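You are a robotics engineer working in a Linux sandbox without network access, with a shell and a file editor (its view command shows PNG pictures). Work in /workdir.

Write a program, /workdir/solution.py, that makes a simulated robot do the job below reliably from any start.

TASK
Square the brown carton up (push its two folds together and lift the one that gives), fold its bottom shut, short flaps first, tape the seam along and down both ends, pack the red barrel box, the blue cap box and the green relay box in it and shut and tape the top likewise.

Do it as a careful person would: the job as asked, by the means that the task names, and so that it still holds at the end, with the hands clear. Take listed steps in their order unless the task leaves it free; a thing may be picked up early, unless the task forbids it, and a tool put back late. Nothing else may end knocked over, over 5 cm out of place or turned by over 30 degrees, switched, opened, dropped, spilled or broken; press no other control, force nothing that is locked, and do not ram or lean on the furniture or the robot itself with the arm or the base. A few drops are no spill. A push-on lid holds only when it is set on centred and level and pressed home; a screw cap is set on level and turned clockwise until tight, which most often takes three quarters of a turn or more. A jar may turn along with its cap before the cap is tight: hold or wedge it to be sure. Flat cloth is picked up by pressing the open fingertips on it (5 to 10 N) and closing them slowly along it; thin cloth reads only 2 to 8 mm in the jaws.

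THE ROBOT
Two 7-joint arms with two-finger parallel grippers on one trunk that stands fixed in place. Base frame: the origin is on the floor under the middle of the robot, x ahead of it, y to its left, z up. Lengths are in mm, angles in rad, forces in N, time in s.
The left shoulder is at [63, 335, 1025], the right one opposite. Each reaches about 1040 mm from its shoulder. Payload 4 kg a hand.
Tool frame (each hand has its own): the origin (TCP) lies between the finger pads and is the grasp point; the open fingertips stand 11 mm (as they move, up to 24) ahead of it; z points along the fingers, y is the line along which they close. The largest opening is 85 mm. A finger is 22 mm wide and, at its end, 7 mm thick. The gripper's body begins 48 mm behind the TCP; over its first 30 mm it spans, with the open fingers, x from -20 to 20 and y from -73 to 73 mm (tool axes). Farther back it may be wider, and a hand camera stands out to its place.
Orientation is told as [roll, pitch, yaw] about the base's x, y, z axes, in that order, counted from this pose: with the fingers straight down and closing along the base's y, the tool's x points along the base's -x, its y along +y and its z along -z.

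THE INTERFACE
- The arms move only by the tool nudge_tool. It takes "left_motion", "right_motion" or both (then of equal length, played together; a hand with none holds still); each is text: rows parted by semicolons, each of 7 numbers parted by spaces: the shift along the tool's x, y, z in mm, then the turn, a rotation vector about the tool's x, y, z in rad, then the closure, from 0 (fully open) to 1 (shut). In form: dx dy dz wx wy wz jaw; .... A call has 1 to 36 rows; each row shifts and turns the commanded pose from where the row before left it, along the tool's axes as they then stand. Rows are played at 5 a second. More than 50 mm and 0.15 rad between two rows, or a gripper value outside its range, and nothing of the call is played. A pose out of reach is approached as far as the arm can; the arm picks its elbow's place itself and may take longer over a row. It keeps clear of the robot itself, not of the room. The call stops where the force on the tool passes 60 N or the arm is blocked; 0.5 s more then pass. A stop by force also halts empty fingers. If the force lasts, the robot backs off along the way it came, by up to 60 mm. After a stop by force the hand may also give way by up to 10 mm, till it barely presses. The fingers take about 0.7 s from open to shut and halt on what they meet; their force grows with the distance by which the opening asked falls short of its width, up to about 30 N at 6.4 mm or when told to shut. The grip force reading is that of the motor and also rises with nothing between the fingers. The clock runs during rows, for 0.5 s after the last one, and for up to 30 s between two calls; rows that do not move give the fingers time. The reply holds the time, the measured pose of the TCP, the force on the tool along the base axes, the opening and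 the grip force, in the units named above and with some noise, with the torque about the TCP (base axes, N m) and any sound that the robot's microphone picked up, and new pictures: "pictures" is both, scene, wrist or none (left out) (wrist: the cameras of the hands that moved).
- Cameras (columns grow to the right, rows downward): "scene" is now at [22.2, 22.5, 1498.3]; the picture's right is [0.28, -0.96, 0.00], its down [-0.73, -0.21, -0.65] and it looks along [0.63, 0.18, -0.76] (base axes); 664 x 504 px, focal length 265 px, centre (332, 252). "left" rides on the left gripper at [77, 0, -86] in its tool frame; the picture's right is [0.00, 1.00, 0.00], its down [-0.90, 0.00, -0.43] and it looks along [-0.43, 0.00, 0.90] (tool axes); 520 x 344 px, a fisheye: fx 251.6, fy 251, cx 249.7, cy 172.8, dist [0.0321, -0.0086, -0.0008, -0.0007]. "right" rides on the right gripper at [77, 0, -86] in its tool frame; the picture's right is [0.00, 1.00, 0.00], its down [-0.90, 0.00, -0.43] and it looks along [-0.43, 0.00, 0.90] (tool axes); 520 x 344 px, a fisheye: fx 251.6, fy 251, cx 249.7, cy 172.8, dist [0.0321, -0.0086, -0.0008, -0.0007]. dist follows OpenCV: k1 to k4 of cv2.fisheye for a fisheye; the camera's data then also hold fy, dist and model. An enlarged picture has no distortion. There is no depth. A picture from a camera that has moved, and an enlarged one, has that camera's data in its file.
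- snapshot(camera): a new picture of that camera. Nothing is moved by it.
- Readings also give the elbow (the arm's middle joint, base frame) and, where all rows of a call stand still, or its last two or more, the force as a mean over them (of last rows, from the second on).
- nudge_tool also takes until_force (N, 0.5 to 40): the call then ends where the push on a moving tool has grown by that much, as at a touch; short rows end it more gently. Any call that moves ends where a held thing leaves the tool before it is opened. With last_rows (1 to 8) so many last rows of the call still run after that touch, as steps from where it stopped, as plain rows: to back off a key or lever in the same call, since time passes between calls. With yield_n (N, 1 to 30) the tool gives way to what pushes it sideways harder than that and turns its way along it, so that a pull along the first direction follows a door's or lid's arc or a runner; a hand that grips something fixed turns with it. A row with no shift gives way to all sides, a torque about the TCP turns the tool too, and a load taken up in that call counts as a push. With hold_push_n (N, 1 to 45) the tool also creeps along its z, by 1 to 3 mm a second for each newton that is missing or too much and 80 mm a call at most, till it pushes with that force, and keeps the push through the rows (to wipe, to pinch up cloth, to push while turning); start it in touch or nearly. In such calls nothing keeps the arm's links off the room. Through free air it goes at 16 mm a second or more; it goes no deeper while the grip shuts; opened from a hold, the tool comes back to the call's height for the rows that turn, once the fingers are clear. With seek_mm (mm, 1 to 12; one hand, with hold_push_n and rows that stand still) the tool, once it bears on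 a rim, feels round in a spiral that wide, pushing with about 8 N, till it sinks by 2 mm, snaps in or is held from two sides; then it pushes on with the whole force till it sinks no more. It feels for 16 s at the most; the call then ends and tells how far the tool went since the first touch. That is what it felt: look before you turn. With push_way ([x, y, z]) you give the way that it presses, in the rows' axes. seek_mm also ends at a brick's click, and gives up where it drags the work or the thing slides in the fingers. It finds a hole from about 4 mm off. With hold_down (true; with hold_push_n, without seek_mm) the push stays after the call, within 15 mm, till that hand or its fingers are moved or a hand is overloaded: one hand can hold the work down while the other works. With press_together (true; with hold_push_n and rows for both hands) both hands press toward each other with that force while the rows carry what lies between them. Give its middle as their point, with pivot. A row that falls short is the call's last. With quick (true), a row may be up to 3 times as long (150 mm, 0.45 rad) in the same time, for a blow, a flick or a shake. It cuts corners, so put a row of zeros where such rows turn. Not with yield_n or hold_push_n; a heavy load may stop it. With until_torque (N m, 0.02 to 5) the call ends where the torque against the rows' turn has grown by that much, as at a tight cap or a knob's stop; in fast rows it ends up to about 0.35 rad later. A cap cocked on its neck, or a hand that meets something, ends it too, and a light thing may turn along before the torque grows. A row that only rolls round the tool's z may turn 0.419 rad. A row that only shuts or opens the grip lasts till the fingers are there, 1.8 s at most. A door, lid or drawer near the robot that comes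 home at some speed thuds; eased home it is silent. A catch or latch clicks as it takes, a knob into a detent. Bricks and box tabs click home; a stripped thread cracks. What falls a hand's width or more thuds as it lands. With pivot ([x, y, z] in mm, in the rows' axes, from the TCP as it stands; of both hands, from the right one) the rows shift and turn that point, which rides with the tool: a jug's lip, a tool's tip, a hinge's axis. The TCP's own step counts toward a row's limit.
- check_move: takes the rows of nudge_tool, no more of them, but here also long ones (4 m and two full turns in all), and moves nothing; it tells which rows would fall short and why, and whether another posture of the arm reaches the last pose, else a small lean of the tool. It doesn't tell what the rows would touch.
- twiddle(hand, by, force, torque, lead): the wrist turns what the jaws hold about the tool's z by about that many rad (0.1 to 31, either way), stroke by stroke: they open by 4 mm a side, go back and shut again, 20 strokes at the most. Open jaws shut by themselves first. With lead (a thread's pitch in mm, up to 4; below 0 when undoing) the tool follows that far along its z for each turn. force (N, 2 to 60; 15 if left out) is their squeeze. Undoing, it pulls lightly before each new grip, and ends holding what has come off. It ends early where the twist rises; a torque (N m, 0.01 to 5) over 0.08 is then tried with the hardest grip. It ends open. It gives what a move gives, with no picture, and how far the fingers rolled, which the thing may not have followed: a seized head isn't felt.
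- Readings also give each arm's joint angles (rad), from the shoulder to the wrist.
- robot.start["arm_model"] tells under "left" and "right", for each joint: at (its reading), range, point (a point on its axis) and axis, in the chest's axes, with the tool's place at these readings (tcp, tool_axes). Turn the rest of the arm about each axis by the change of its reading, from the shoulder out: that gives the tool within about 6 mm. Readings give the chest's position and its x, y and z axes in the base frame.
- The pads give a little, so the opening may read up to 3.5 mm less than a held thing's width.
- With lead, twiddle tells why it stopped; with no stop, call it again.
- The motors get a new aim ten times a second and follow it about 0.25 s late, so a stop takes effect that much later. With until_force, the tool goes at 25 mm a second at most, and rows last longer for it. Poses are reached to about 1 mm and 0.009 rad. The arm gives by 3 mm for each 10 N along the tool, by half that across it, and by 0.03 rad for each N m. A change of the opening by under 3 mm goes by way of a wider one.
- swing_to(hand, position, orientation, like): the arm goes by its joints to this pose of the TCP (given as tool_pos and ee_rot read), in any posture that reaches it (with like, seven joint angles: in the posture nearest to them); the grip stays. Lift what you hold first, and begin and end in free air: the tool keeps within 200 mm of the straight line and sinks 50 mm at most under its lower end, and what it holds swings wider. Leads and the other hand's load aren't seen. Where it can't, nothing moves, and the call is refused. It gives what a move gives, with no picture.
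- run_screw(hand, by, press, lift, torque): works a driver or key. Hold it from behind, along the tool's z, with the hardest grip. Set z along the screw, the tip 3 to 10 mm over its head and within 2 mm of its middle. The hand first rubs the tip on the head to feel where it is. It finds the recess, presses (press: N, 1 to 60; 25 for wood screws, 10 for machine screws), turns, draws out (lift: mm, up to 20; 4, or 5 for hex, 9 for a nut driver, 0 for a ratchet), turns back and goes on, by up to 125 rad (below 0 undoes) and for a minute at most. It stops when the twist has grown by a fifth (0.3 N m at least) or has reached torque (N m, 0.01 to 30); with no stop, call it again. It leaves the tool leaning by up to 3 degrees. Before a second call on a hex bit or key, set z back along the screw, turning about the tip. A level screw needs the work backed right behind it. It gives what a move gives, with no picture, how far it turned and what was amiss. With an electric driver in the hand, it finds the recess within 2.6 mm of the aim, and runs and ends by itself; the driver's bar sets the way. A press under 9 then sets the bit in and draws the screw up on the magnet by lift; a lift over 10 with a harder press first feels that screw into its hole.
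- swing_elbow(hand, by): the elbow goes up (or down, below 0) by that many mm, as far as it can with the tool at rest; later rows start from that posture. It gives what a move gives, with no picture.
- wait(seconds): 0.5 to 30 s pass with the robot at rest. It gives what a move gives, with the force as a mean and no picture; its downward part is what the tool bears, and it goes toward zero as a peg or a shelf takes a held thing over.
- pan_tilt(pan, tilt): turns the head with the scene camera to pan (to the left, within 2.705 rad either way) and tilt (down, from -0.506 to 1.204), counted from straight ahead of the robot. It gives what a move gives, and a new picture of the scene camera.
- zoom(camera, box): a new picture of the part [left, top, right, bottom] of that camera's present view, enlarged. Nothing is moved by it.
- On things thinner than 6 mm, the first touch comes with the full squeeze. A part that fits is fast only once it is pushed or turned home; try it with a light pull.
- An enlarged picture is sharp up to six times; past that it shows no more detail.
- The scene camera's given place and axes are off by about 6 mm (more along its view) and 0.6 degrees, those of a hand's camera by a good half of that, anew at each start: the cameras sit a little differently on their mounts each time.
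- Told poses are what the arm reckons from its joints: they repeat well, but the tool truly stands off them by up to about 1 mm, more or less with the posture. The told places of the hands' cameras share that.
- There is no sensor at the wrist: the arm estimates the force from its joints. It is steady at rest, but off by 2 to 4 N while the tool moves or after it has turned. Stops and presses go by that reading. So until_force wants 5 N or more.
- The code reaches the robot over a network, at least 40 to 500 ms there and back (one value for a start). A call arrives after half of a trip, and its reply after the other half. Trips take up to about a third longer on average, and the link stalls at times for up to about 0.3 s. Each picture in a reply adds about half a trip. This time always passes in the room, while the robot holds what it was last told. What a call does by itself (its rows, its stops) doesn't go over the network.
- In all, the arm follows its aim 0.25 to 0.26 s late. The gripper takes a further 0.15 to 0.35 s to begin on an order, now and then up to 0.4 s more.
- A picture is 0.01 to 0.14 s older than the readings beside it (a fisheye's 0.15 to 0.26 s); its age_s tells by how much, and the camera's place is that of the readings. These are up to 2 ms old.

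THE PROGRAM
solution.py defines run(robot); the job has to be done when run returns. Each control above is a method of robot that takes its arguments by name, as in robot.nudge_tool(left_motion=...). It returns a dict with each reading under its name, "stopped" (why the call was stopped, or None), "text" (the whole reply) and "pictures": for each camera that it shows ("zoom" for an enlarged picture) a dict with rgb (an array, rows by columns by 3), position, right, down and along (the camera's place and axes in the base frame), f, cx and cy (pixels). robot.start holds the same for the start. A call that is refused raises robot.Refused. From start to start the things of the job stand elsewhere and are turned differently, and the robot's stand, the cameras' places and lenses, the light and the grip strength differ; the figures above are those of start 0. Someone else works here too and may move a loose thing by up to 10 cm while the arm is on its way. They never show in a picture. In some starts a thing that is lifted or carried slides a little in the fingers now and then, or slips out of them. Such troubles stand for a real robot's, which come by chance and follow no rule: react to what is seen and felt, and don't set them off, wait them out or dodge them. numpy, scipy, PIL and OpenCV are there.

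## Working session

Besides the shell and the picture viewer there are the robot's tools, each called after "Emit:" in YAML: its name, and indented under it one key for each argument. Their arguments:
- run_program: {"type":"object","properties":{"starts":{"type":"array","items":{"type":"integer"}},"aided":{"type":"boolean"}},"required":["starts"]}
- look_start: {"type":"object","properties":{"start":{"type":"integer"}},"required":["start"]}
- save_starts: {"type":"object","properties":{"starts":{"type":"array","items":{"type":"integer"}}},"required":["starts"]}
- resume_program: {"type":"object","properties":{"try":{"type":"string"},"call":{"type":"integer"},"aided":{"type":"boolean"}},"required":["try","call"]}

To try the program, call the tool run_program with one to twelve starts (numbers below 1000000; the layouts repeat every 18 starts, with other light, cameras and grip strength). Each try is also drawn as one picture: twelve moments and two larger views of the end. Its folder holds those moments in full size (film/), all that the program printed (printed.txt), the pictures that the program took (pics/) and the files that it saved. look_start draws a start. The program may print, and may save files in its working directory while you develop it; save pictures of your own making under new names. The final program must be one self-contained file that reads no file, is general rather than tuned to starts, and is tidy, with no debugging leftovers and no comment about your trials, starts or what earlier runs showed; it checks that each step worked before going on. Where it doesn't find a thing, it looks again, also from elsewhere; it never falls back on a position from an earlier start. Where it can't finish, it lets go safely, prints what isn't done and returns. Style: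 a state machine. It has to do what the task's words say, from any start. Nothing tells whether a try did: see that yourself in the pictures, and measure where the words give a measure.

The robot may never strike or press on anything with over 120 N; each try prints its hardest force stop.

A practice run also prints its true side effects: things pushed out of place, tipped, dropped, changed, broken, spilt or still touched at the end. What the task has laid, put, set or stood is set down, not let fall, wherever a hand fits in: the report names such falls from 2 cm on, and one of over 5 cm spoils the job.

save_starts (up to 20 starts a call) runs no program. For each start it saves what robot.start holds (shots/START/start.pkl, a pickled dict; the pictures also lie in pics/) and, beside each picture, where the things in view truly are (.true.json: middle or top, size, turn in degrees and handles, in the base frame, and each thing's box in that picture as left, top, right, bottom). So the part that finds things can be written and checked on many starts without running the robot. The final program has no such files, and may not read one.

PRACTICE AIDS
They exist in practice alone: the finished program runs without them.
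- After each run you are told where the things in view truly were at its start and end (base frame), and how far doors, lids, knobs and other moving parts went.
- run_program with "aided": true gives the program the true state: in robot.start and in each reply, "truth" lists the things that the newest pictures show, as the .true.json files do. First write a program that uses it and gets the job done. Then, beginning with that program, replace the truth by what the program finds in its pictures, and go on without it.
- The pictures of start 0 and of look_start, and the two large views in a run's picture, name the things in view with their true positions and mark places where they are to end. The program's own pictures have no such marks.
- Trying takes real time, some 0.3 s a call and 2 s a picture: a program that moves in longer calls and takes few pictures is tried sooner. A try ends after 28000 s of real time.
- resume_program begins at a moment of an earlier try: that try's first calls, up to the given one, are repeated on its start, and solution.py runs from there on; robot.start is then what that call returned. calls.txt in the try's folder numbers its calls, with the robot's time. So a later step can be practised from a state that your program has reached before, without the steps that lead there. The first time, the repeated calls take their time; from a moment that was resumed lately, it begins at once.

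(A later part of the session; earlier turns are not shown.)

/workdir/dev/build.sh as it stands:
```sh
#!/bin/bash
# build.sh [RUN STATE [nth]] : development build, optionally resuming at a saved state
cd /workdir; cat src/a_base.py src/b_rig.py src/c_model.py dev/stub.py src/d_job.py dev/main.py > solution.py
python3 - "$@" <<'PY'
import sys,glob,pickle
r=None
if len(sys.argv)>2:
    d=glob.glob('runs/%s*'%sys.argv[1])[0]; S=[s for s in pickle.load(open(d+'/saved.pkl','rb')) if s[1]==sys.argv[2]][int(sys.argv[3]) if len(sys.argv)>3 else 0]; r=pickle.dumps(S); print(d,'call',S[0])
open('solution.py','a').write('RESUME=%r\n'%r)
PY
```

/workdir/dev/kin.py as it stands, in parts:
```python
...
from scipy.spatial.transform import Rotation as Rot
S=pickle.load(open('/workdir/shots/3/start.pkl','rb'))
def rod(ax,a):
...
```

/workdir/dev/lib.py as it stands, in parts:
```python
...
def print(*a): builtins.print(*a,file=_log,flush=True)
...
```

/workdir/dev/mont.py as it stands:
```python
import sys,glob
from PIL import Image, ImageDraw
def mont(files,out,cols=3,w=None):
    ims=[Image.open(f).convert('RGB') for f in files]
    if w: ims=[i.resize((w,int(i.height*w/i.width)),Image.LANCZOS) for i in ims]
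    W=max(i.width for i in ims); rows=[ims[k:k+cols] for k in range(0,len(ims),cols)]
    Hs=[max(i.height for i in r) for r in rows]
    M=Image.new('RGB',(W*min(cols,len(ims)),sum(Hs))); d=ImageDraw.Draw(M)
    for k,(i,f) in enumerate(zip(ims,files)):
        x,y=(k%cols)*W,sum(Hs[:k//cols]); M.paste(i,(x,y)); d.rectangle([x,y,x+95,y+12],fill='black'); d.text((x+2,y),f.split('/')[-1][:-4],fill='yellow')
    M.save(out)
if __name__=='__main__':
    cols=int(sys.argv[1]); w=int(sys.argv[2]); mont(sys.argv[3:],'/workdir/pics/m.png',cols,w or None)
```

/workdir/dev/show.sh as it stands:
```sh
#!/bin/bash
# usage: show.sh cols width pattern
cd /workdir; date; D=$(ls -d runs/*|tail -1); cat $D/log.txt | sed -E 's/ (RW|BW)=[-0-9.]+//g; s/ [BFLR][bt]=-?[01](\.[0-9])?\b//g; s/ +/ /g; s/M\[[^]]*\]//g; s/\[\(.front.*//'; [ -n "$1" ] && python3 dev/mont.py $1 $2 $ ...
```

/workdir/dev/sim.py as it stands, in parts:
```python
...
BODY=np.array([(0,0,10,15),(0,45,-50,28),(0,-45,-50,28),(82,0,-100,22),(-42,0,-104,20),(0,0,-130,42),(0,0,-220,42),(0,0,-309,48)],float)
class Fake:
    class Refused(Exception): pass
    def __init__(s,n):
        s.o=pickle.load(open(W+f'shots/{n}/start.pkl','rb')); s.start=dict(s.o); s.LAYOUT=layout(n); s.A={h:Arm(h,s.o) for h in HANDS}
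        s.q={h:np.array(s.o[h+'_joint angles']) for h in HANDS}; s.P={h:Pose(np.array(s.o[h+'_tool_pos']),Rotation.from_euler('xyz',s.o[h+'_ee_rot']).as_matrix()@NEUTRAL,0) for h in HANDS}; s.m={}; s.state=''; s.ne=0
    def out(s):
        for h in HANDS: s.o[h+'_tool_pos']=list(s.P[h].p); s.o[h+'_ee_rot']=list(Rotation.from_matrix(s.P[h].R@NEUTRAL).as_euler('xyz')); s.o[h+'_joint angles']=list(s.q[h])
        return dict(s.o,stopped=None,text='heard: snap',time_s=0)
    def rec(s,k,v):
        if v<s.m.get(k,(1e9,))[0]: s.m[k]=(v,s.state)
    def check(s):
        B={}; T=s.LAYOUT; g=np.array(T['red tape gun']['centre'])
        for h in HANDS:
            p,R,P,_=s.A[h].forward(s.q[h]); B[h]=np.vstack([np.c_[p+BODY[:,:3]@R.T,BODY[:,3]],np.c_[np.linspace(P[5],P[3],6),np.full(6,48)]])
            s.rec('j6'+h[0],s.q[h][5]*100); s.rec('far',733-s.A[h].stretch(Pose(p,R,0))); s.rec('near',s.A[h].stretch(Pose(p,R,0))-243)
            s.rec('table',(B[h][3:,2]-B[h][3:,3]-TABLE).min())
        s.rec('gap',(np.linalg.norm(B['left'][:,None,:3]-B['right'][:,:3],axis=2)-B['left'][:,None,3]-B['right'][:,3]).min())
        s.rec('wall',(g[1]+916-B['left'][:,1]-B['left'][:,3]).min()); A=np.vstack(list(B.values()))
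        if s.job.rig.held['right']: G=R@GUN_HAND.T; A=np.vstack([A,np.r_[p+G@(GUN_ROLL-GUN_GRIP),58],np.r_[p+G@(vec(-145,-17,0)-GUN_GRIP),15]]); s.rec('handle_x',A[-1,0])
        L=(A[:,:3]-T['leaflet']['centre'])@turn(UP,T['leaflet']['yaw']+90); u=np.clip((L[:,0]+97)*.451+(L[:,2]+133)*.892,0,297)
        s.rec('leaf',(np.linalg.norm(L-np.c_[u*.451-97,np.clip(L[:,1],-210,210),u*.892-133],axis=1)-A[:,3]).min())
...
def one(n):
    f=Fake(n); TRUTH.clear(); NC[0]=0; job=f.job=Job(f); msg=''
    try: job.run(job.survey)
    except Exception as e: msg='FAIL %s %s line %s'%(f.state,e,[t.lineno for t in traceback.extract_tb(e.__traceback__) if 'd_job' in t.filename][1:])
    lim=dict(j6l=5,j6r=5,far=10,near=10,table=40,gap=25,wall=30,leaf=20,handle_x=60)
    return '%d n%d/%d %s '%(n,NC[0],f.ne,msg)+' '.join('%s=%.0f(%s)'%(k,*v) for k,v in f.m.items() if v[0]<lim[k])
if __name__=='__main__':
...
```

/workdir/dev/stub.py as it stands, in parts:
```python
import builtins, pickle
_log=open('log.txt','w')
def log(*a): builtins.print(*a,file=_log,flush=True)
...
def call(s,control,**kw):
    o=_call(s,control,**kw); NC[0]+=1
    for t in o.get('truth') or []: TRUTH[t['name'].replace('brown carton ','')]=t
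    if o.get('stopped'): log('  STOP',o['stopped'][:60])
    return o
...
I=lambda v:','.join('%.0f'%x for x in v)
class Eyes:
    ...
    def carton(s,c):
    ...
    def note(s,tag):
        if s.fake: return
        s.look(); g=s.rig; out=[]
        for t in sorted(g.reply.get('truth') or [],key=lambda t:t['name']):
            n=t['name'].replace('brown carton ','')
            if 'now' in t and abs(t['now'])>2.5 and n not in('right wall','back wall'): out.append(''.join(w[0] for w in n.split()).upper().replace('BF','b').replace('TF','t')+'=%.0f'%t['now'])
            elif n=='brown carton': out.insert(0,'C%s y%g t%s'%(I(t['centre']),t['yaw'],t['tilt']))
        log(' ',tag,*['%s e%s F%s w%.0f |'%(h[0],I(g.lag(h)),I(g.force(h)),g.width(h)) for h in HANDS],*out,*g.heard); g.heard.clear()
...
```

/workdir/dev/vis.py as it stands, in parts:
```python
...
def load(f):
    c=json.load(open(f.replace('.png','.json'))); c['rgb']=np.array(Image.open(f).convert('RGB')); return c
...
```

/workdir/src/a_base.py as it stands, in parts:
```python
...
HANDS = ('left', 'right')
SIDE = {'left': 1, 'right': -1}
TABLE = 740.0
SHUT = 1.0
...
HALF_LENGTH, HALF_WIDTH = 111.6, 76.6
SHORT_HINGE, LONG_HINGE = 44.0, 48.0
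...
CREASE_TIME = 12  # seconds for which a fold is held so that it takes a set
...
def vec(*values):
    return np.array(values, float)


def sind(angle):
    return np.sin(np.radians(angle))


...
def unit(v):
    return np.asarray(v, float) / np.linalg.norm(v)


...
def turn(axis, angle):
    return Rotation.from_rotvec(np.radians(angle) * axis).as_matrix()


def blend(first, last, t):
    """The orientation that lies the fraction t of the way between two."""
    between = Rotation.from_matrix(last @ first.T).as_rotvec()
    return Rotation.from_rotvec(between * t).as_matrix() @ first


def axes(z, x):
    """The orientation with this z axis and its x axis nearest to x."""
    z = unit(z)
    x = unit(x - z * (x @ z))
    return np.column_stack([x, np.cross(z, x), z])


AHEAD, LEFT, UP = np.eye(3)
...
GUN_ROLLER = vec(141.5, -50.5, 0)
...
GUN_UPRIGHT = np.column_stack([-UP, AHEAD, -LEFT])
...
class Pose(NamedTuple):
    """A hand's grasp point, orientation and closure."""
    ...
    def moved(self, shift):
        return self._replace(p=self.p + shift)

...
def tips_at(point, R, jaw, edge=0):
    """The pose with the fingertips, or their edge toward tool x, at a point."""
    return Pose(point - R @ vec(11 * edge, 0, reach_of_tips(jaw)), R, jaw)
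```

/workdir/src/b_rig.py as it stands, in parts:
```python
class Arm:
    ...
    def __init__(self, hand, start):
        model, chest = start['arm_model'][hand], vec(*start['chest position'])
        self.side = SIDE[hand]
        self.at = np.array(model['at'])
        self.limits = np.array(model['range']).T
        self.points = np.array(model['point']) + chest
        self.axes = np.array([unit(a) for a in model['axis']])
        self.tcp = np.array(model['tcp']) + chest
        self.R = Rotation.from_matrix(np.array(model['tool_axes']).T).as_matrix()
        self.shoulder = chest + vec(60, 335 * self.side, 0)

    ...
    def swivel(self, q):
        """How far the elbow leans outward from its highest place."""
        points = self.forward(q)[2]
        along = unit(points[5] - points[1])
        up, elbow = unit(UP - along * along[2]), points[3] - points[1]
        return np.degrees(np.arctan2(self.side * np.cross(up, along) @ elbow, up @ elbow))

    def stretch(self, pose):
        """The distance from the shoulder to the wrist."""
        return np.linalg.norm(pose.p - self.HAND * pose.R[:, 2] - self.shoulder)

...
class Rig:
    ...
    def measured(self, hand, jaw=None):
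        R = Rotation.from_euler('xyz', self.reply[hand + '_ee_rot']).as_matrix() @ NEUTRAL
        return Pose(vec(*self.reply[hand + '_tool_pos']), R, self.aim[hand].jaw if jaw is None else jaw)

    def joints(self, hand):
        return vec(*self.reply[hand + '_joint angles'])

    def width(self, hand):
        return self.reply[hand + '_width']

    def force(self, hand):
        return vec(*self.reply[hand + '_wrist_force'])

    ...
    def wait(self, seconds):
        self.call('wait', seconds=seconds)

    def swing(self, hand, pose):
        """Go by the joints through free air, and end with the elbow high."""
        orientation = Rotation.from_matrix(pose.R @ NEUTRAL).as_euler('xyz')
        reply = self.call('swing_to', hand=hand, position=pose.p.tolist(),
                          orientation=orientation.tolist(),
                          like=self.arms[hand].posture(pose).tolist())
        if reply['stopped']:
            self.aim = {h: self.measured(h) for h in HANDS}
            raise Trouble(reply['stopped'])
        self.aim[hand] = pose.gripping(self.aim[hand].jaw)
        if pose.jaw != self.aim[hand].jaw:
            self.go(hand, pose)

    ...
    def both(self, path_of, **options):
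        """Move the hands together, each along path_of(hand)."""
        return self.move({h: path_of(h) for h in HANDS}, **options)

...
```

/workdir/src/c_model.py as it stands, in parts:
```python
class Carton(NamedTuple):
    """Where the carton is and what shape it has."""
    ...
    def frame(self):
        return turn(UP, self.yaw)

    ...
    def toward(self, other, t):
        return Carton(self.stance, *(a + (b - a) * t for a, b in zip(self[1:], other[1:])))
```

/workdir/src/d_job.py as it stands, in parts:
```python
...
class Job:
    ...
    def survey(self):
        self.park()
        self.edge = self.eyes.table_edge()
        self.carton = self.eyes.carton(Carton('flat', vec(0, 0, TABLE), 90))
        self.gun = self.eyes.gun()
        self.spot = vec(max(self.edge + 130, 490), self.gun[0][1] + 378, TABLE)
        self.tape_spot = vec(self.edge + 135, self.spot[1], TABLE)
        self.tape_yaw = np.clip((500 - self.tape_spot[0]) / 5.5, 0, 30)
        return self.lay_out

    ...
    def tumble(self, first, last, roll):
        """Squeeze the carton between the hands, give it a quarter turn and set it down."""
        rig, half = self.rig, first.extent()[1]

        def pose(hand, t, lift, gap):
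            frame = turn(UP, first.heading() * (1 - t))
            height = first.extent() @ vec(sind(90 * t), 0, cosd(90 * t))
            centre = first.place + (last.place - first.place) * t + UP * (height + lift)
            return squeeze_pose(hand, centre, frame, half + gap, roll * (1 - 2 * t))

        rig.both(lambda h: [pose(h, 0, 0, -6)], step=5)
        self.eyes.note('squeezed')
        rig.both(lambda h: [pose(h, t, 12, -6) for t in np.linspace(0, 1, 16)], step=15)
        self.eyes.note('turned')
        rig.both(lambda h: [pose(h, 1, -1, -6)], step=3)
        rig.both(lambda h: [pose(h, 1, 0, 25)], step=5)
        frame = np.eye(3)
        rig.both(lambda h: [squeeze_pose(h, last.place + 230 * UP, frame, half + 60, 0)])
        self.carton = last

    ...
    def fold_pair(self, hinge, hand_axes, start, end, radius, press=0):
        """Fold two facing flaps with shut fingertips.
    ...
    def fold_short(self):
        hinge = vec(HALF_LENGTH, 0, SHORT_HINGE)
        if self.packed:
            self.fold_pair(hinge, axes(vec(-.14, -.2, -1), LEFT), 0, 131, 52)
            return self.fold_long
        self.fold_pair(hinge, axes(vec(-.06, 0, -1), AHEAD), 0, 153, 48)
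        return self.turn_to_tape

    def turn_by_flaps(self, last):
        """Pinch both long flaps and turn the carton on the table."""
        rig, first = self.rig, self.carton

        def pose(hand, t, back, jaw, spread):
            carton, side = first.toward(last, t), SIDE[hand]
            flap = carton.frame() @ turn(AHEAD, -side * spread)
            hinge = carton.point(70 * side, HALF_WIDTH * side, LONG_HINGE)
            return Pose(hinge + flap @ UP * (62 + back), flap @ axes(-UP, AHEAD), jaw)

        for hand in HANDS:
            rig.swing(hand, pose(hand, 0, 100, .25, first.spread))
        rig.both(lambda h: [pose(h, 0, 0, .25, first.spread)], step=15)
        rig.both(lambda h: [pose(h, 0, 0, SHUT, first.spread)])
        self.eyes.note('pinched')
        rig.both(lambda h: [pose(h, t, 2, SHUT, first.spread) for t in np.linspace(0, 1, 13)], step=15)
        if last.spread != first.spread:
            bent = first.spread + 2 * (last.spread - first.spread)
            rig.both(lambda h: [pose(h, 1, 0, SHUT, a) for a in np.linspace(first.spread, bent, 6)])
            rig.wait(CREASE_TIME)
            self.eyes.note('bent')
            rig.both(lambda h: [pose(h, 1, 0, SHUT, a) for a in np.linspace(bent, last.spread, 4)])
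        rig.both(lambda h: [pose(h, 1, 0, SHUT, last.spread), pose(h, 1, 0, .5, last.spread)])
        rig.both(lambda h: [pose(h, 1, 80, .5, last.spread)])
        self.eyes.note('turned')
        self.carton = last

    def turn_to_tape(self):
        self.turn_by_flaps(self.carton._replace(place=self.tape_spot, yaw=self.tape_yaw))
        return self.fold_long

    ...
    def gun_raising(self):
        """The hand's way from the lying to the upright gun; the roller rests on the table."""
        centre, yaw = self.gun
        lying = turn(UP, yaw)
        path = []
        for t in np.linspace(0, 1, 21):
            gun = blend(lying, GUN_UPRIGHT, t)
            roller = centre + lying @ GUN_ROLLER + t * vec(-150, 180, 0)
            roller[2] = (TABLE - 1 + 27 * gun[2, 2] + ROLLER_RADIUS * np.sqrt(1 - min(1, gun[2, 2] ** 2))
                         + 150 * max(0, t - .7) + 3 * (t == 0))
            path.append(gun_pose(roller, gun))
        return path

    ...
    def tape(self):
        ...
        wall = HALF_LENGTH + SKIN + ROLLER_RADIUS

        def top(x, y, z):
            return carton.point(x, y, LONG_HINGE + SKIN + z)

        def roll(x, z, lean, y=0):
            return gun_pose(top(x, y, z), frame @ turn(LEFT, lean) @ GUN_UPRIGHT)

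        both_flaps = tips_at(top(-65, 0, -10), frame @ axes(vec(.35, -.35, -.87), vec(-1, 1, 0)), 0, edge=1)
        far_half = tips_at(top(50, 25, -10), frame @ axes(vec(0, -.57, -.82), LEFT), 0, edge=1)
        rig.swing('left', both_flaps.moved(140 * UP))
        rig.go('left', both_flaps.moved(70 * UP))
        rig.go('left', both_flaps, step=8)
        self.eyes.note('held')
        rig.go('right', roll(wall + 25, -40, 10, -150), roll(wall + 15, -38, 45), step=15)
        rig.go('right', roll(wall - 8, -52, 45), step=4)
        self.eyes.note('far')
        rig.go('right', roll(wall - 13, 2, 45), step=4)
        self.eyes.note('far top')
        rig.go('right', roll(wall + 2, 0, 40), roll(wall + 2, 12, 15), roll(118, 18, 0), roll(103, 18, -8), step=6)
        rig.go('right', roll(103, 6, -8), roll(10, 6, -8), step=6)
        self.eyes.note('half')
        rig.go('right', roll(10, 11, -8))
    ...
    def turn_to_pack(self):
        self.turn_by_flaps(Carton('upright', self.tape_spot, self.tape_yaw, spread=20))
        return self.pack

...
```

View /workdir/runs/037_start3/film.png

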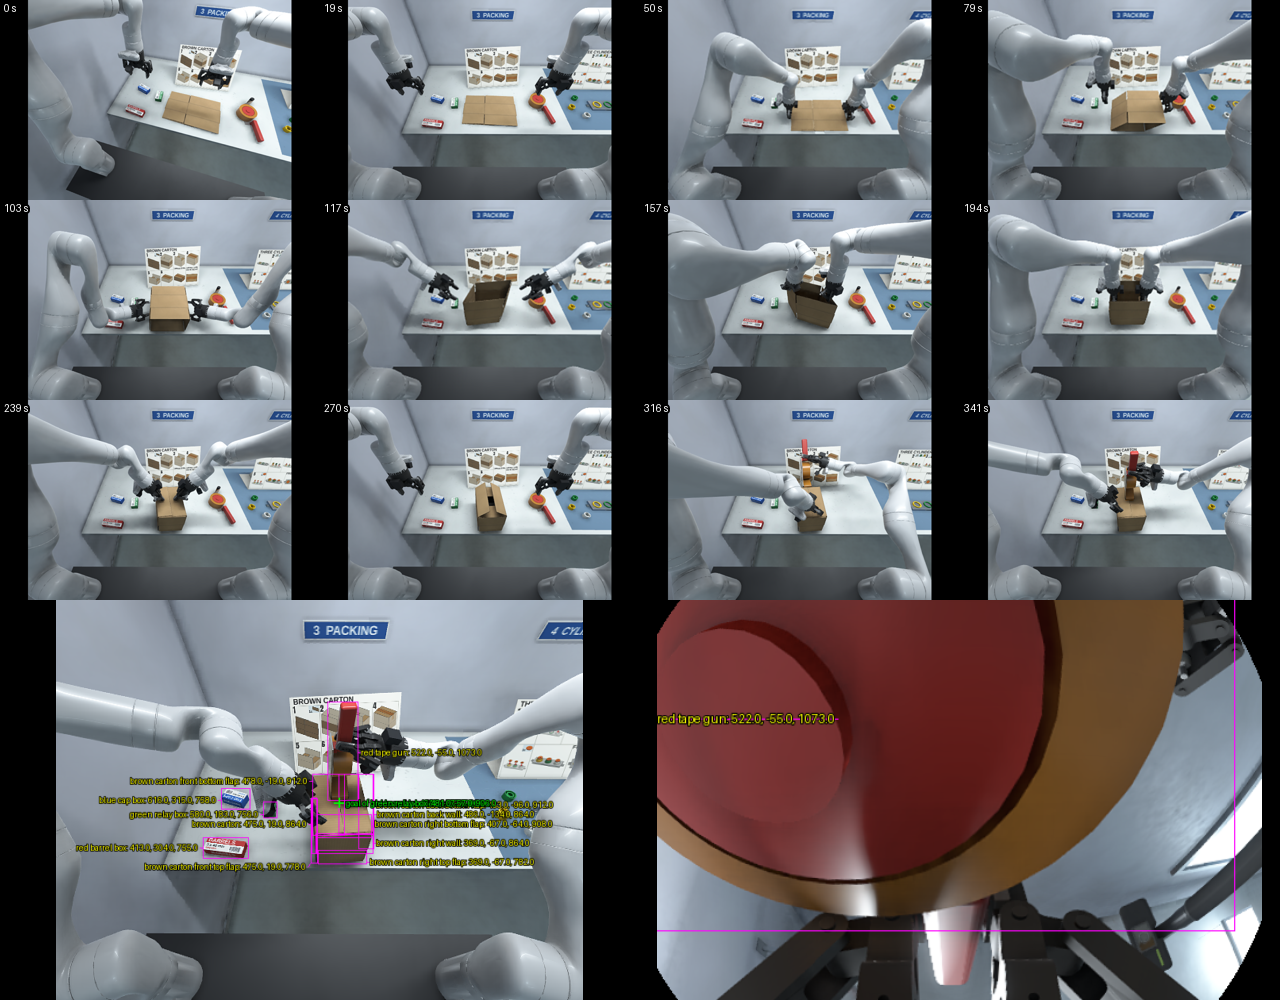

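```bash
cd /workdir && tail -5 runs/037_start3/calls.txt | cut -c1-400
```

```text
133 337.3 s nudge_tool
134 338.3 s swing_elbow
135 339.2 s nudge_tool
136 340.2 s swing_elbow
137 341.2 s nudge_tool
```

```bash
cd /workdir && python3 - <<'E'
p='dev/stub.py'; s=open(p).read()
s=s.replace("""    if o.get('stopped'): log(""","""    if 'left_elbow' in o: builtins.print(NC[0],control,*['%s p%s q%s el%s sw%.0f F%s w%.0f|'%(h[0],I(s.measured(h,0).p),I(s.joints(h)*100),I(o[h+'_elbow']),s.arms[h].swivel(s.joints(h)),I(s.force(h)),s.width(h)) for h in HANDS],file=_tr,flush=True)
    if o.get('stopped'): log(""").replace("_log=open('log.txt','w')","_log=open('log.txt','w'); _tr=open('trace.txt','w')")
open(p,'w').write(s)
E
dev/build.sh 037 tape
```

```text
runs/037_start3 call 110
```

Emit:
resume_program:
  try: "037_start3"
  call: 110
  aided: true

```text
start 3: the program crashed; ended at 343 s after 27 calls; force stops 0; side effects: w gun is still touched; picture: runs/038_start3/film.png
truly, at the start (base frame, mm): brown carton middle [538.0, 5.0, 742.0], turned -93.0 degrees; red barrel box middle [413.0, 304.0, 755.0], turned -98.0 degrees; brown carton inside top [496.0, 7.0, 818.0], turned -93.0 degrees; blue cap box middle [616.0, 315.0, 758.0], turned 71.0 degrees; green relay box middle [580.0, 183.0, 756.0], turned -177.0 degrees; brown carton back wall middle [530.0, -145.0, 751.0], turned to 178.0 degrees (shut 90.0, open 0.0); brown carton back top flap middle [617.0, -149.0, 751.0], turned to 0.0 degrees (shut 90.0, open 0.0); brown carton back bottom flap middle [444.0, -141.0, 751.0], turned to 0.0 degrees (shut 90.0, open 0.0); brown carton left wall middle [540.0, 40.0, 748.0], turned to 2.0 degrees (shut 90.0, open 0.0); brown carton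 front top flap middle [624.0, 1.0, 742.0], turned to 0.0 degrees (shut 90.0, open 0.0); brown carton front bottom flap middle [452.0, 9.0, 742.0], turned to 0.0 degrees (shut 90.0, open 0.0); brown carton left top flap middle [622.0, 36.0, 748.0], turned to 0.0 degrees (shut 90.0, open 0.0); brown carton left bottom flap middle [457.0, 44.0, 748.0], turned to 0.0 degrees (shut 90.0, open 0.0); leaflet middle [857.0, -103.0, 873.0], turned -84.0 degrees; red tape gun middle [559.0, -431.0, 769.0], turned 10.0 degrees
truly, at the end (base frame, mm): brown carton middle [474.0, 19.0, 864.0], turned -175.0 degrees; red barrel box middle [413.0, 304.0, 755.0], turned -98.0 degrees; brown carton inside top [481.0, -57.0, 906.0], turned -175.0 degrees; blue cap box middle [616.0, 315.0, 758.0], turned 71.0 degrees; green relay box middle [580.0, 183.0, 756.0], turned -177.0 degrees; red tape gun middle [521.0, -55.0, 1073.0], turned 4.0 degrees; brown carton front bottom flap middle [477.0, -19.0, 912.0], turned to 90.3 degrees (shut 90.0, open 0.0); brown carton right bottom flap middle [406.0, -64.0, 908.0], turned to 91.1 degrees (shut 90.0, open 0.0); brown carton back bottom flap middle [482.0, -96.0, 912.0], turned to 90.4 degrees (shut 90.0, open 0.0); brown carton right wall middle [368.0, -67.0, 864.0], turned to 89.1 degrees (shut 90.0, open 0.0); brown carton left bottom flap middle [553.0, -50.0, 908.0], turned to 90.7 degrees (shut 90.0, open 0.0); brown carton back wall middle [485.0, -134.0, 864.0], turned to 90.9 degrees (shut 90.0, open 0.0); brown carton front top flap middle [474.0, 19.0, 778.0], turned to 1.2 degrees (shut 90.0, open 0.0); brown carton left wall middle [591.0, -47.0, 864.0], turned to 89.1 degrees (shut 90.0, open 0.0); brown carton right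 top flap middle [368.0, -67.0, 782.0], turned to 0.0 degrees (shut 90.0, open 0.0); brown carton back top flap middle [485.0, -133.0, 778.0], turned to 0.6 degrees (shut 90.0, open 0.0)
truly, parts that move: brown carton back wall turns from 90 (shut) to 0 (open) degrees: 178 at the start, 45 to 178 on the way, 90.9 at the end; brown carton back top flap turns from 90 (shut) to 0 (open) degrees: 0 at the start, 0 to 2.4 on the way, 0.6 at the end; brown carton back bottom flap turns from 90 (shut) to 0 (open) degrees: 0 at the start, 0 to 90.4 on the way, 90.4 at the end; brown carton left wall turns from 90 (shut) to 0 (open) degrees: 2 at the start, 2 to 135 on the way, 89.1 at the end; brown carton front top flap turns from 90 (shut) to 0 (open) degrees: 0 at the start, -0.8 to 1.2 on the way, 1.2 at the end; brown carton front bottom flap turns from 90 (shut) to 0 (open) degrees: 0 at the start, -0.1 to 90.4 on the way, 90.3 at the end; brown carton left top flap turns from 90 (shut) to 0 (open) degrees: 0 at the start, 0 to 0 on the way, 0 at the end; brown carton left bottom flap turns from 90 (shut) to 0 (open) degrees: 0 at the start, 0 to 149.4 on the way, 90.7 at the end
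Traceback (most recent call last):
  File "solution.py", line 770, in run
    job.run(state)
    ~~~~~~~^^^^^^^
  File "solution.py", line 762, in run
    state = state()
  File "solution.py", line 677, in tape
    rig.go('left', both_flaps.moved(40 * UP), far_half.moved(frame @ vec(-90, 85, 50)), step=15)
    ~~~~~~^^^^^^^^^^^^^^^^^^^^^^^^^^^^^^^^^^^^^^^^^^^^^^^^^^^^^^^^^^^^^^^^^^^^^^^^^^^^^^^^^^^^^^
  File "solution.py", line 228, in go
    return self.move({hand: poses}, **options)
           ~~~~~~~~~^^^^^^^^^^^^^^^^^^^^^^^^^^
  File "solution.py", line 249, in move
    raise Trouble(stopped)
<run_path>.Trouble: stopped in row 1 (left hand): the arm was blocked (upper arm on something outside); the commanded pose is now the measured one
```

```bash
cd /workdir && dev/show.sh | tail -4; cat runs/038*/trace.txt | cut -c1-200 | grep -v snapshot
```

```text
 far top l e-1,-3,9 F-6,0,16 w87 | r e2,-1,1 F8,-0,-6 w22 | C472,17,865 y-175 t90 Bb=90 Fb=90 Lb=90 LW=89 Rb=91 rip rip
 half l e1,-3,8 F-4,-0,14 w87 | r e-1,0,5 F4,0,5 w22 | C474,18,864 y-175 t90 Bb=90 Fb=90 Lb=91 LW=89 Rb=91 rip rip rip
 STOP stopped in row 3 (left hand): the held thing left the tool; 
 STOP stopped in row 1 (left hand): the arm was blocked (upper arm
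111 pan_tilt l p430,330,1040 q-3,16,-4,170,0,128,-0 el128,338,1440 sw1 F7,-3,-2 w85| r p592,-280,984 q-55,130,-23,124,-124,192,-68 el402,-546,1139 sw14 F1,0,-5 w22|
112 swing_to l p420,-67,1059 q85,22,-5,170,16,72,285 el124,266,1436 sw1 F-1,-1,2 w85| r p592,-280,984 q-55,130,-23,124,-124,192,-68 el402,-546,1139 sw14 F1,-0,-4 w22|
113 nudge_tool l p420,-67,988 q86,29,-4,185,22,50,277 el144,242,1428 sw1 F-1,-0,2 w85| r p592,-280,984 q-55,130,-23,124,-124,192,-68 el402,-546,1139 sw14 F0,0,-3 w22|
114 nudge_tool l p421,-70,928 q90,39,2,195,31,30,268 el163,208,1414 sw0 F-3,-2,15 w86| r p591,-280,984 q-55,130,-23,124,-124,192,-68 el402,-546,1139 sw14 F0,0,-4 w22|
116 nudge_tool l p421,-70,928 q90,39,2,195,31,30,268 el163,208,1414 sw0 F-2,-1,15 w86| r p776,-34,985 q-14,145,-43,74,-143,141,-176 el473,-393,1079 sw26 F1,-2,-5 w22|
117 nudge_tool l p421,-70,928 q90,39,2,195,31,30,268 el163,208,1414 sw0 F-3,-1,15 w86| r p773,-35,984 q-14,145,-44,76,-143,141,-175 el472,-395,1079 sw27 F2,0,-4 w22|
118 swing_elbow l p421,-70,928 q90,39,2,195,31,30,268 el163,208,1414 sw0 F-3,-1,15 w86| r p773,-34,983 q-10,143,-30,76,-156,147,-175 el474,-377,1086 sw19 F2,-2,-5 w22|
119 nudge_tool l p421,-70,927 q90,39,2,195,30,30,267 el163,208,1414 sw0 F-3,-0,14 w87| r p756,-38,973 q-12,141,-30,87,-156,148,-164 el471,-385,1094 sw19 F10,-1,-4 w22|
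121 nudge_tool l p419,-70,928 q90,39,1,195,30,30,267 el163,209,1414 sw0 F-6,0,16 w87| r p752,-39,1027 q-14,130,-32,94,-156,146,-167 el461,-390,1138 sw19 F8,-0,-6 w22|
123 nudge_tool l p421,-70,927 q90,39,1,195,30,30,267 el164,208,1414 sw0 F-4,-0,14 w87| r p596,-52,1123 q-23,105,-40,135,-145,166,-70 el413,-419,1236 sw21 F2,0,-4 w22|
124 nudge_tool l p421,-70,927 q90,39,1,195,30,30,267 el164,208,1414 sw0 F-3,-0,13 w87| r p590,-52,1124 q-23,104,-40,137,-144,166,-67 el410,-419,1240 sw20 F3,-0,-2 w22|
125 nudge_tool l p421,-70,927 q90,39,1,195,30,30,267 el164,208,1414 sw0 F-4,-0,14 w87| r p497,-61,1116 q-29,93,-39,173,-141,167,-41 el380,-433,1278 sw19 F4,0,5 w22|
127 nudge_tool l p421,-70,927 q90,39,1,195,30,30,267 el164,208,1414 sw0 F-4,-0,14 w87| r p497,-62,1116 q-30,92,-39,174,-141,167,-42 el378,-434,1280 sw18 F1,0,-4 w22|
128 nudge_tool l p420,-68,940 q88,37,-2,193,31,35,268 el161,217,1417 sw1 F-2,-1,1 w85| r p497,-62,1116 q-30,92,-39,174,-141,167,-42 el378,-433,1280 sw18 F2,1,-3 w22|
129 nudge_tool l p423,-38,960 q39,32,-45,197,23,34,305 el184,286,1424 sw9 F-3,-0,1 w85| r p497,-62,1116 q-30,92,-39,174,-141,167,-42 el378,-433,1280 sw18 F2,2,-4 w22|
130 swing_elbow l p423,-39,960 q39,33,-45,197,22,34,306 el185,286,1424 sw10 F-3,-2,1 w85| r p497,-62,1116 q-30,92,-39,174,-141,167,-42 el378,-433,1280 sw18 F2,1,-2 w22|
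131 nudge_tool l p424,-25,961 q7,38,-78,198,37,36,308 el214,327,1417 sw18 F-3,0,0 w85| r p497,-62,1116 q-30,92,-39,174,-141,167,-42 el378,-433,1280 sw18 F1,2,-2 w22|
132 swing_elbow l p424,-25,961 q7,39,-78,198,37,36,308 el214,327,1416 sw18 F-2,-1,1 w85| r p497,-62,1116 q-30,92,-39,174,-141,167,-42 el378,-433,1280 sw18 F1,1,-2 w22|
133 nudge_tool l p425,-12,962 q-18,48,-105,199,54,40,308 el244,372,1401 sw27 F-4,-1,2 w85| r p497,-62,1116 q-30,92,-39,174,-141,167,-42 el378,-433,1280 sw18 F1,-0,-2 w22|
134 swing_elbow l p425,-11,962 q-18,48,-105,199,54,40,308 el244,373,1401 sw27 F-3,-2,2 w85| r p497,-62,1116 q-30,92,-39,174,-141,167,-42 el378,-433,1280 sw18 F2,-0,-3 w22|
135 nudge_tool l p427,3,964 q-35,60,-126,199,69,49,308 el275,419,1375 sw38 F-3,-1,2 w85| r p497,-62,1116 q-30,92,-39,174,-141,167,-42 el378,-434,1280 sw18 F2,1,-4 w22|
136 swing_elbow l p427,3,964 q-35,60,-126,198,69,49,308 el276,419,1375 sw38 F-4,-1,2 w85| r p497,-62,1116 q-30,92,-39,174,-141,167,-42 el378,-433,1280 sw18 F2,0,-4 w22|
137 nudge_tool l p424,-4,964 q-36,68,-135,197,81,56,304 el300,432,1355 sw44 F-4,-0,1 w85| r p498,-61,1116 q-30,92,-39,174,-141,167,-42 el378,-433,1280 sw19 F2,1,-2 w22|
```

```bash
cd /workdir
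python3 - <<'E'
import pickle
o=pickle.load(open('/workdir/shots/3/start.pkl','rb')); print(o['arm_model']['left']['range'])
p='/workdir/src/d_job.py'; s=open(p).read()
s=s.replace("""        self.tape_spot = vec(self.edge + 135, self.spot[1], TABLE)
        self.tape_yaw = np.clip((500 - self.tape_spot[0]) / 5.5, 0, 30)
""","""        self.tape_spot = vec(self.edge + 128, -55, TABLE)
""")
s=s.replace("""        hinge = vec(HALF_LENGTH, 0, SHORT_HINGE)
        if self.packed:
            self.fold_pair(hinge, axes(vec(-.14, -.2, -1), LEFT), 0, 131, 52)
            return self.fold_long
        self.fold_pair(hinge, axes(vec(-.06, 0, -1), AHEAD), 0, 153, 48)
""","""        self.fold_pair(vec(HALF_LENGTH, 0, SHORT_HINGE), axes(vec(-.06, 0, -1), AHEAD), 0, 138 if self.packed else 153, 48)
""")
s=s.replace("""        self.turn_by_flaps(self.carton._replace(place=self.tape_spot, yaw=self.tape_yaw))""","""        yaw = ((495 if self.packed else 515) - self.tape_spot[0]) / 5.8
        self.turn_by_flaps(self.carton._replace(place=self.tape_spot, yaw=yaw))""")
s=s.replace("Carton('upright', self.tape_spot, self.tape_yaw, spread=20)","Carton('upright', self.tape_spot, 90, spread=20)")
s=s.replace("""            roller = centre + lying @ GUN_ROLLER + t * vec(-150, 180, 0)
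""","""            roller = (centre + lying @ GUN_ROLLER) * (1 - t) + vec(centre[0] - 20, -270, 0) * t
""")
s=s.replace("""        both_flaps = tips_at(top(-65, 0, -10), frame @ axes(vec(.35, -.35, -.87), vec(-1, 1, 0)), 0, edge=1)
        far_half = tips_at(top(50, 25, -10), frame @ axes(vec(0, -.57, -.82), LEFT), 0, edge=1)
""","""        both_flaps = tips_at(top(-85, 0, -10), frame @ axes(vec(.35, 0, -1), AHEAD), .3, edge=-1)
        far_half = tips_at(top(75, 20, -10), frame @ axes(vec(0, -.57, -.82), AHEAD), SHUT)
""")
s=s.replace("far_half.moved(frame @ vec(-90, 85, 50)), step=15)","both_flaps.moved(frame @ vec(0, 90, 50)), far_half.moved(frame @ vec(-100, 70, 50)), step=15)")
s=s.replace("roll(wall + 25, -40, 10, -150), roll(wall + 15, -38, 45), step=15)","roll(wall - 30, -40, 10, -150), roll(wall + 10, -38, 40, -110), roll(wall + 8, -42, 45), step=15)")
s=s.replace("""            rig.swing(hand, pose(hand, 0, 100, .25, first.spread))
        rig.both(lambda h: [pose(h, 0, 0, .25, first.spread)], step=15)""","""            rig.swing(hand, pose(hand, 0, 100, .25, first.spread))
        rig.both(lambda h: [pose(h, 0, back, .25, first.spread) for back in (45, 0)], step=15)""")
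open(p,'w').write(s)
p='/workdir/src/b_rig.py'; s=open(p).read()
s=s.replace('''        """Go by the joints through free air, and end with the elbow high."""
''','''        """Go by the joints through free air, as near to a pose as the arm reaches."""
        arm = self.arms[hand]
        while arm.stretch(pose) > 715:
            pose = pose.moved(5 * unit((arm.shoulder - pose.p) * (1, 1, 0)))
''').replace("like=self.arms[hand].posture","like=arm.posture")
open(p,'w').write(s)
p='/workdir/dev/sim.py'; s=open(p).read()
s=s.replace("s.rec('j6'+h[0],s.q[h][5]*100);","s.rec('j6'+h[0],s.q[h][5]*100); [s.rec('lim%d%s'%(i+1,h[0]),100*(s.A[h].limits[1][i]-abs(s.q[h][i]))) for i in (4,5,6)];")
s=s.replace("v[0]<lim[k]","v[0]<lim.get(k,8)").replace("gap=25","gap=18")
open(p,'w').write(s)
E
time python3 dev/sim.py
```

```text
[[-3.05433, 3.05433], [-2.19911, 2.19911], [-3.05433, 3.05433], [0.03491, 2.53073], [-3.05433, 3.05433], [-2.04204, 2.04204], [-3.05433, 3.05433]]
0 n147/6 FAIL turn_to_pack a pose is out of reach of the right arm line [315, 204] lim6r=0(take_gun) gap=3(tape)
1 n140/3 FAIL turn_to_pack a pose is out of reach of the right arm line [315, 204] lim7l=0(turn_to_pack) j6r=4(square) lim6r=0(lay_gun_down) gap=4(tape) leaf=17(tape) handle_x=46(tape)
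2 n148/6 FAIL turn_to_pack a pose is out of reach of the right arm line [315, 204] lim6r=0(take_gun) gap=3(tape)
3 n141/3 FAIL turn_to_pack a pose is out of reach of the right arm line [315, 204] near=10(tape) lim6r=0(lay_gun_down) gap=3(tape)
4 n142/3 FAIL turn_to_pack a pose is out of reach of the right arm line [315, 204] near=10(tape) lim6r=0(lay_gun_down) gap=3(tape)
5 n141/3 FAIL turn_to_pack a pose is out of reach of the right arm line [315, 204] lim7l=0(turn_to_pack) lim6r=0(lay_gun_down) gap=4(tape) wall=-327(fold_long) handle_x=46(tape)
6 n140/3 FAIL turn_to_pack a pose is out of reach of the right arm line [315, 204] near=10(tape) lim6r=0(lay_gun_down) gap=4(tape)
7 n199/2 FAIL turn_to_tape swing line [215, 197] lim7l=0(turn_to_pack) near=6(turn_over) lim6r=0(lay_gun_down) gap=4(tape) wall=4(fold_long) handle_x=17(tape)
8 n140/3 FAIL turn_to_pack a pose is out of reach of the right arm line [315, 204] lim7l=0(turn_to_pack) j6r=4(square) lim6r=0(lay_gun_down) gap=4(tape) wall=27(survey) leaf=17(tape) handle_x=46(tape)
9 n141/3 FAIL turn_to_pack a pose is out of reach of the right arm line [315, 204] near=10(tape) lim6r=0(lay_gun_down) gap=3(tape)
10 n69/4 FAIL turn_to_tape a pose is out of reach of the left arm line [215, 209] far=-3(turn_to_tape)
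11 n140/3 FAIL turn_to_pack a pose is out of reach of the right arm line [315, 204] near=10(tape) j6r=4(square) lim6r=0(lay_gun_down) gap=4(tape)
12 n142/3 FAIL turn_to_pack a pose is out of reach of the right arm line [315, 204] near=10(tape) lim6r=0(lay_gun_down) gap=3(tape)
13 n141/3 FAIL turn_to_pack a pose is out of reach of the right arm line [315, 204] near=10(tape) lim6r=0(lay_gun_down) gap=4(tape)
14 n200/2 FAIL turn_to_tape swing line [215, 197] lim7l=0(turn_to_pack) near=6(turn_over) lim6r=0(lay_gun_down) gap=4(tape) wall=-306(take_gun) leaf=-7(tape) handle_x=17(tape)
15 n86/4 FAIL take_gun a pose is out of reach of the right arm line [245] lim6r=0(take_gun)
16 n141/3 FAIL turn_to_pack a pose is out of reach of the right arm line [315, 204] near=10(tape) lim6r=0(lay_gun_down) gap=4(tape)
17 n141/3 FAIL turn_to_pack a pose is out of reach of the right arm line [315, 204] near=10(tape) lim6r=0(lay_gun_down) gap=3(tape)
real	0m18.399s
user	0m35.351s
sys	0m0.294s
```

```bash
cd /workdir && python3 - <<'E'
p='/workdir/src/d_job.py'; s=open(p).read()
a=s.index("        def pose(hand, t, back, jaw, spread):"); b=s.index("        self.eyes.note('turned')\n        self.carton = last\n\n    def turn_to_tape")
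s=s[:a]+'''        def pose(hand, t, out, height, jaw):
            carton, side = first.toward(last, t), SIDE[hand]
            point = carton.point(70 * side, (HALF_WIDTH + out) * side, LONG_HINGE + 62 + height)
            return rig.within_reach(hand, Pose(point, carton.frame() @ axes(-UP, AHEAD), jaw))

        out = 60 * sind(first.spread)
        for hand in HANDS:
            rig.swing(hand, pose(hand, 0, out, 100, .25))
        rig.both(lambda h: [pose(h, 0, out, height, .25) for height in (45, 0)], step=15)
        rig.both(lambda h: [pose(h, 0, 0, 0, SHUT)], step=8)
        self.eyes.note('pinched')
        rig.both(lambda h: [pose(h, t, 0, 2, SHUT) for t in np.linspace(0, 1, 13)], step=15)
        rig.both(lambda h: [pose(h, 1, 0, 0, SHUT), pose(h, 1, 0, 0, .5)])
        if last.spread:
            rig.both(lambda h: [pose(h, 1, 62, 0, .5)], step=8)
            rig.wait(CREASE_TIME)
            self.eyes.note('bent')
        out = 60 * sind(last.spread)
        rig.both(lambda h: [pose(h, 1, out, height, .5) for height in (0, 45, 90)])
'''+s[b:]
s=s.replace("self.carton._replace(place=self.tape_spot, yaw=yaw))","Carton(self.carton.stance, self.tape_spot, yaw))")
s=s.replace("gun = blend(lying, GUN_UPRIGHT, t)","gun = blend(lying, turn(UP, -15) @ GUN_UPRIGHT, t)")
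open(p,'w').write(s)
p='/workdir/src/b_rig.py'; s=open(p).read()
s=s.replace('''    def swing(self, hand, pose):
        """Go by the joints through free air, as near to a pose as the arm reaches."""
        arm = self.arms[hand]
        while arm.stretch(pose) > 715:
            pose = pose.moved(5 * unit((arm.shoulder - pose.p) * (1, 1, 0)))
''','''    def within_reach(self, hand, pose):
        """The pose, drawn toward the shoulder as far as is needed."""
        arm = self.arms[hand]
        while arm.stretch(pose) > 722:
            pose = pose.moved(2 * unit((arm.shoulder - pose.p) * (1, 1, 0)))
        return pose

    def swing(self, hand, pose):
        """Go by the joints through free air, and end with the elbow high."""
        arm, pose = self.arms[hand], self.within_reach(hand, pose)
''')
open(p,'w').write(s)
p='/workdir/dev/sim.py'; s=open(p).read()
s=s.replace("s.m[k]=(v,s.state)","s.m[k]=(v,s.state+':'+where())")
s=s.replace("class Fake:","""def where():
    f=sys._getframe()
    while 'd_job' not in f.f_code.co_filename: f=f.f_back
    return str(f.f_lineno)
class Fake:""")
open(p,'w').write(s)
E
time python3 dev/sim.py; grep -n "" src/d_job.py | sed -n 236,300p | cut -c1-150 | grep "rig\.\(go\|swing\)"
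```

```text
0 n265/8  lim6r=0(lay_gun_down:294) gap=3(tape:274) leaf=5(tape:265)
1 n260/5  j6r=4(square:98) lim6r=0(tape:288) gap=3(tape:274) leaf=-10(tape:265) handle_x=41(tape:279)
2 n266/8  lim6r=0(lay_gun_down:294) gap=3(tape:274)
3 n268/8  near=10(tape:279) lim6r=0(lay_gun_down:294) gap=3(tape:274) leaf=2(tape:265)
4 n265/6  near=10(tape:279) lim6r=0(lay_gun_down:294) gap=3(tape:274) leaf=-5(tape:265)
5 n262/5  lim6r=0(tape:288) gap=3(tape:274) wall=-328(fold_long:174) leaf=5(tape:265) handle_x=41(tape:279)
6 n264/7  near=10(tape:279) lim6r=0(lay_gun_down:294) gap=3(tape:274) leaf=-6(tape:265)
7 n257/8 FAIL tape a pose is out of reach of the left arm line [289] j6l=-50(tape:289) lim7l=0(tape:289) near=6(turn_over:307) lim6r=0(tape:288) gap=3(tape:274) wall=5(fold_long:174) leaf=17(tape:265) handle_x=8(tape:279)
8 n262/6  j6l=4(pack:327) j6r=4(square:98) lim6r=0(tape:288) gap=3(tape:274) wall=27(survey:27) leaf=-10(tape:265) handle_x=41(tape:279)
9 n266/7  near=10(tape:279) lim6r=0(lay_gun_down:294) gap=3(tape:274)
10 n86/4 FAIL take_gun a pose is out of reach of the right arm line [244] lim6r=0(take_gun:244)
11 n264/7  near=10(tape:279) j6r=4(square:98) lim6r=0(lay_gun_down:294) gap=3(tape:274) leaf=12(tape:265)
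12 n265/6  near=10(tape:279) lim6r=0(lay_gun_down:294) gap=3(tape:274)
13 n263/6  near=10(tape:279) lim6r=0(lay_gun_down:294) gap=3(tape:274) leaf=-6(tape:265)
14 n258/8 FAIL tape a pose is out of reach of the left arm line [289] j6l=-50(tape:289) lim7l=0(tape:289) near=6(turn_over:307) lim6r=0(tape:288) gap=3(tape:274) wall=-306(take_gun:27) leaf=-20(tape:265) handle_x=8(tape:279)
15 n265/8  lim6r=0(lay_gun_down:294) gap=3(tape:274) leaf=5(tape:265)
16 n265/7  near=10(tape:279) lim6r=0(lay_gun_down:294) gap=3(tape:274) leaf=10(tape:265)
17 n266/7  near=10(tape:279) lim6r=0(lay_gun_down:294) gap=3(tape:274) leaf=15(tape:265)
240:        rig.swing('right', grasp.moved(130 * UP))
241:        rig.go('right', grasp, step=15)
242:        rig.go('right', path[0])
244:        rig.go('right', *path, step=12)
261:        rig.swing('left', both_flaps.moved(140 * UP))
262:        rig.go('left', both_flaps.moved(70 * UP))
263:        rig.go('left', both_flaps, step=8)
265:        rig.go('right', roll(wall - 30, -40, 10, -150), roll(wall + 10, -38, 40, -110), roll(wall + 8, -42, 45), step=15)
266:        rig.go('right', roll(wall - 8, -52, 45), step=4)
268:        rig.go('right', roll(wall - 13, 2, 45), step=4)
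270:        rig.go('right', roll(wall + 2, 0, 40), roll(wall + 2, 12, 15), roll(118, 18, 0), roll(103, 18, -8), step=6)
271:        rig.go('right', roll(103, 6, -8), roll(10, 6, -8), step=6)
273:        rig.go('right', roll(10, 11, -8))
274:        rig.go('left', both_flaps.moved(40 * UP), both_flaps.moved(frame @ vec(0, 90, 50)), far_half.moved(frame @ vec(-100, 70, 50)), step=15)
275:        rig.go('right', roll(10, 6, -8), roll(-60, 6, -8), step=6)
276:        rig.go('left', far_half.moved(frame @ vec(0, 40, 45)), far_half.moved(20 * UP), far_half, step=12)
277:        rig.go('right', roll(-104, 6, -8), step=6)
279:        rig.go('right', roll(-106, 17, -8), roll(-120, 15, -50), roll(-wall - 4, 5, -72), roll(-wall - 4, -6, -72), step=6)
280:        rig.go('right', roll(9 - wall, -13, -72), roll(13 - wall, -48, -72), step=4)
284:            rig.go('right', roll(6 - wall, -54, lean))
288:        rig.go('right', roll(-wall - 30, -50, lean), roll(-wall - 30, -40, -20, -140), step=15)
289:        rig.go('left', far_half.moved(100 * UP), step=15)
294:        rig.go('right', *path, step=12)
296:        rig.go('right', path[-1].gripping(.4))
297:        rig.go('right', path[-1].gripping(.4).moved(120 * UP))
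real	0m32.030s
user	1m0.461s
sys	0m0.272s
```

```bash
cd /workdir && python3 - <<'E'
p='/workdir/src/d_job.py'; s=open(p).read()
s=s.replace("roll(wall - 30, -40, 10, -150), roll(wall + 10, -38, 40, -110), roll(wall + 8, -42, 45), step=15)","roll(50, 50, 0, -170), roll(wall, 45, 10), roll(wall + 12, 10, 20), roll(wall + 5, -42, 45), step=15)")
open(p,'w').write(s)
E
python3 dev/sim.py 1 3 14; dev/build.sh 037 tape
```

```text
1 n262/5  j6r=4(square:98) lim6r=0(tape:288) gap=3(tape:274) leaf=-7(tape:265) handle_x=41(tape:279)
3 n269/8  near=10(tape:279) lim6r=0(lay_gun_down:294) gap=3(tape:274) leaf=5(tape:265)
14 n260/8 FAIL tape a pose is out of reach of the left arm line [289] j6l=-50(tape:289) lim7l=0(tape:289) near=6(turn_over:307) lim6r=0(tape:265) gap=3(tape:274) wall=-306(take_gun:27) leaf=-3(tape:265) handle_x=8(tape:279)
runs/037_start3 call 110
```

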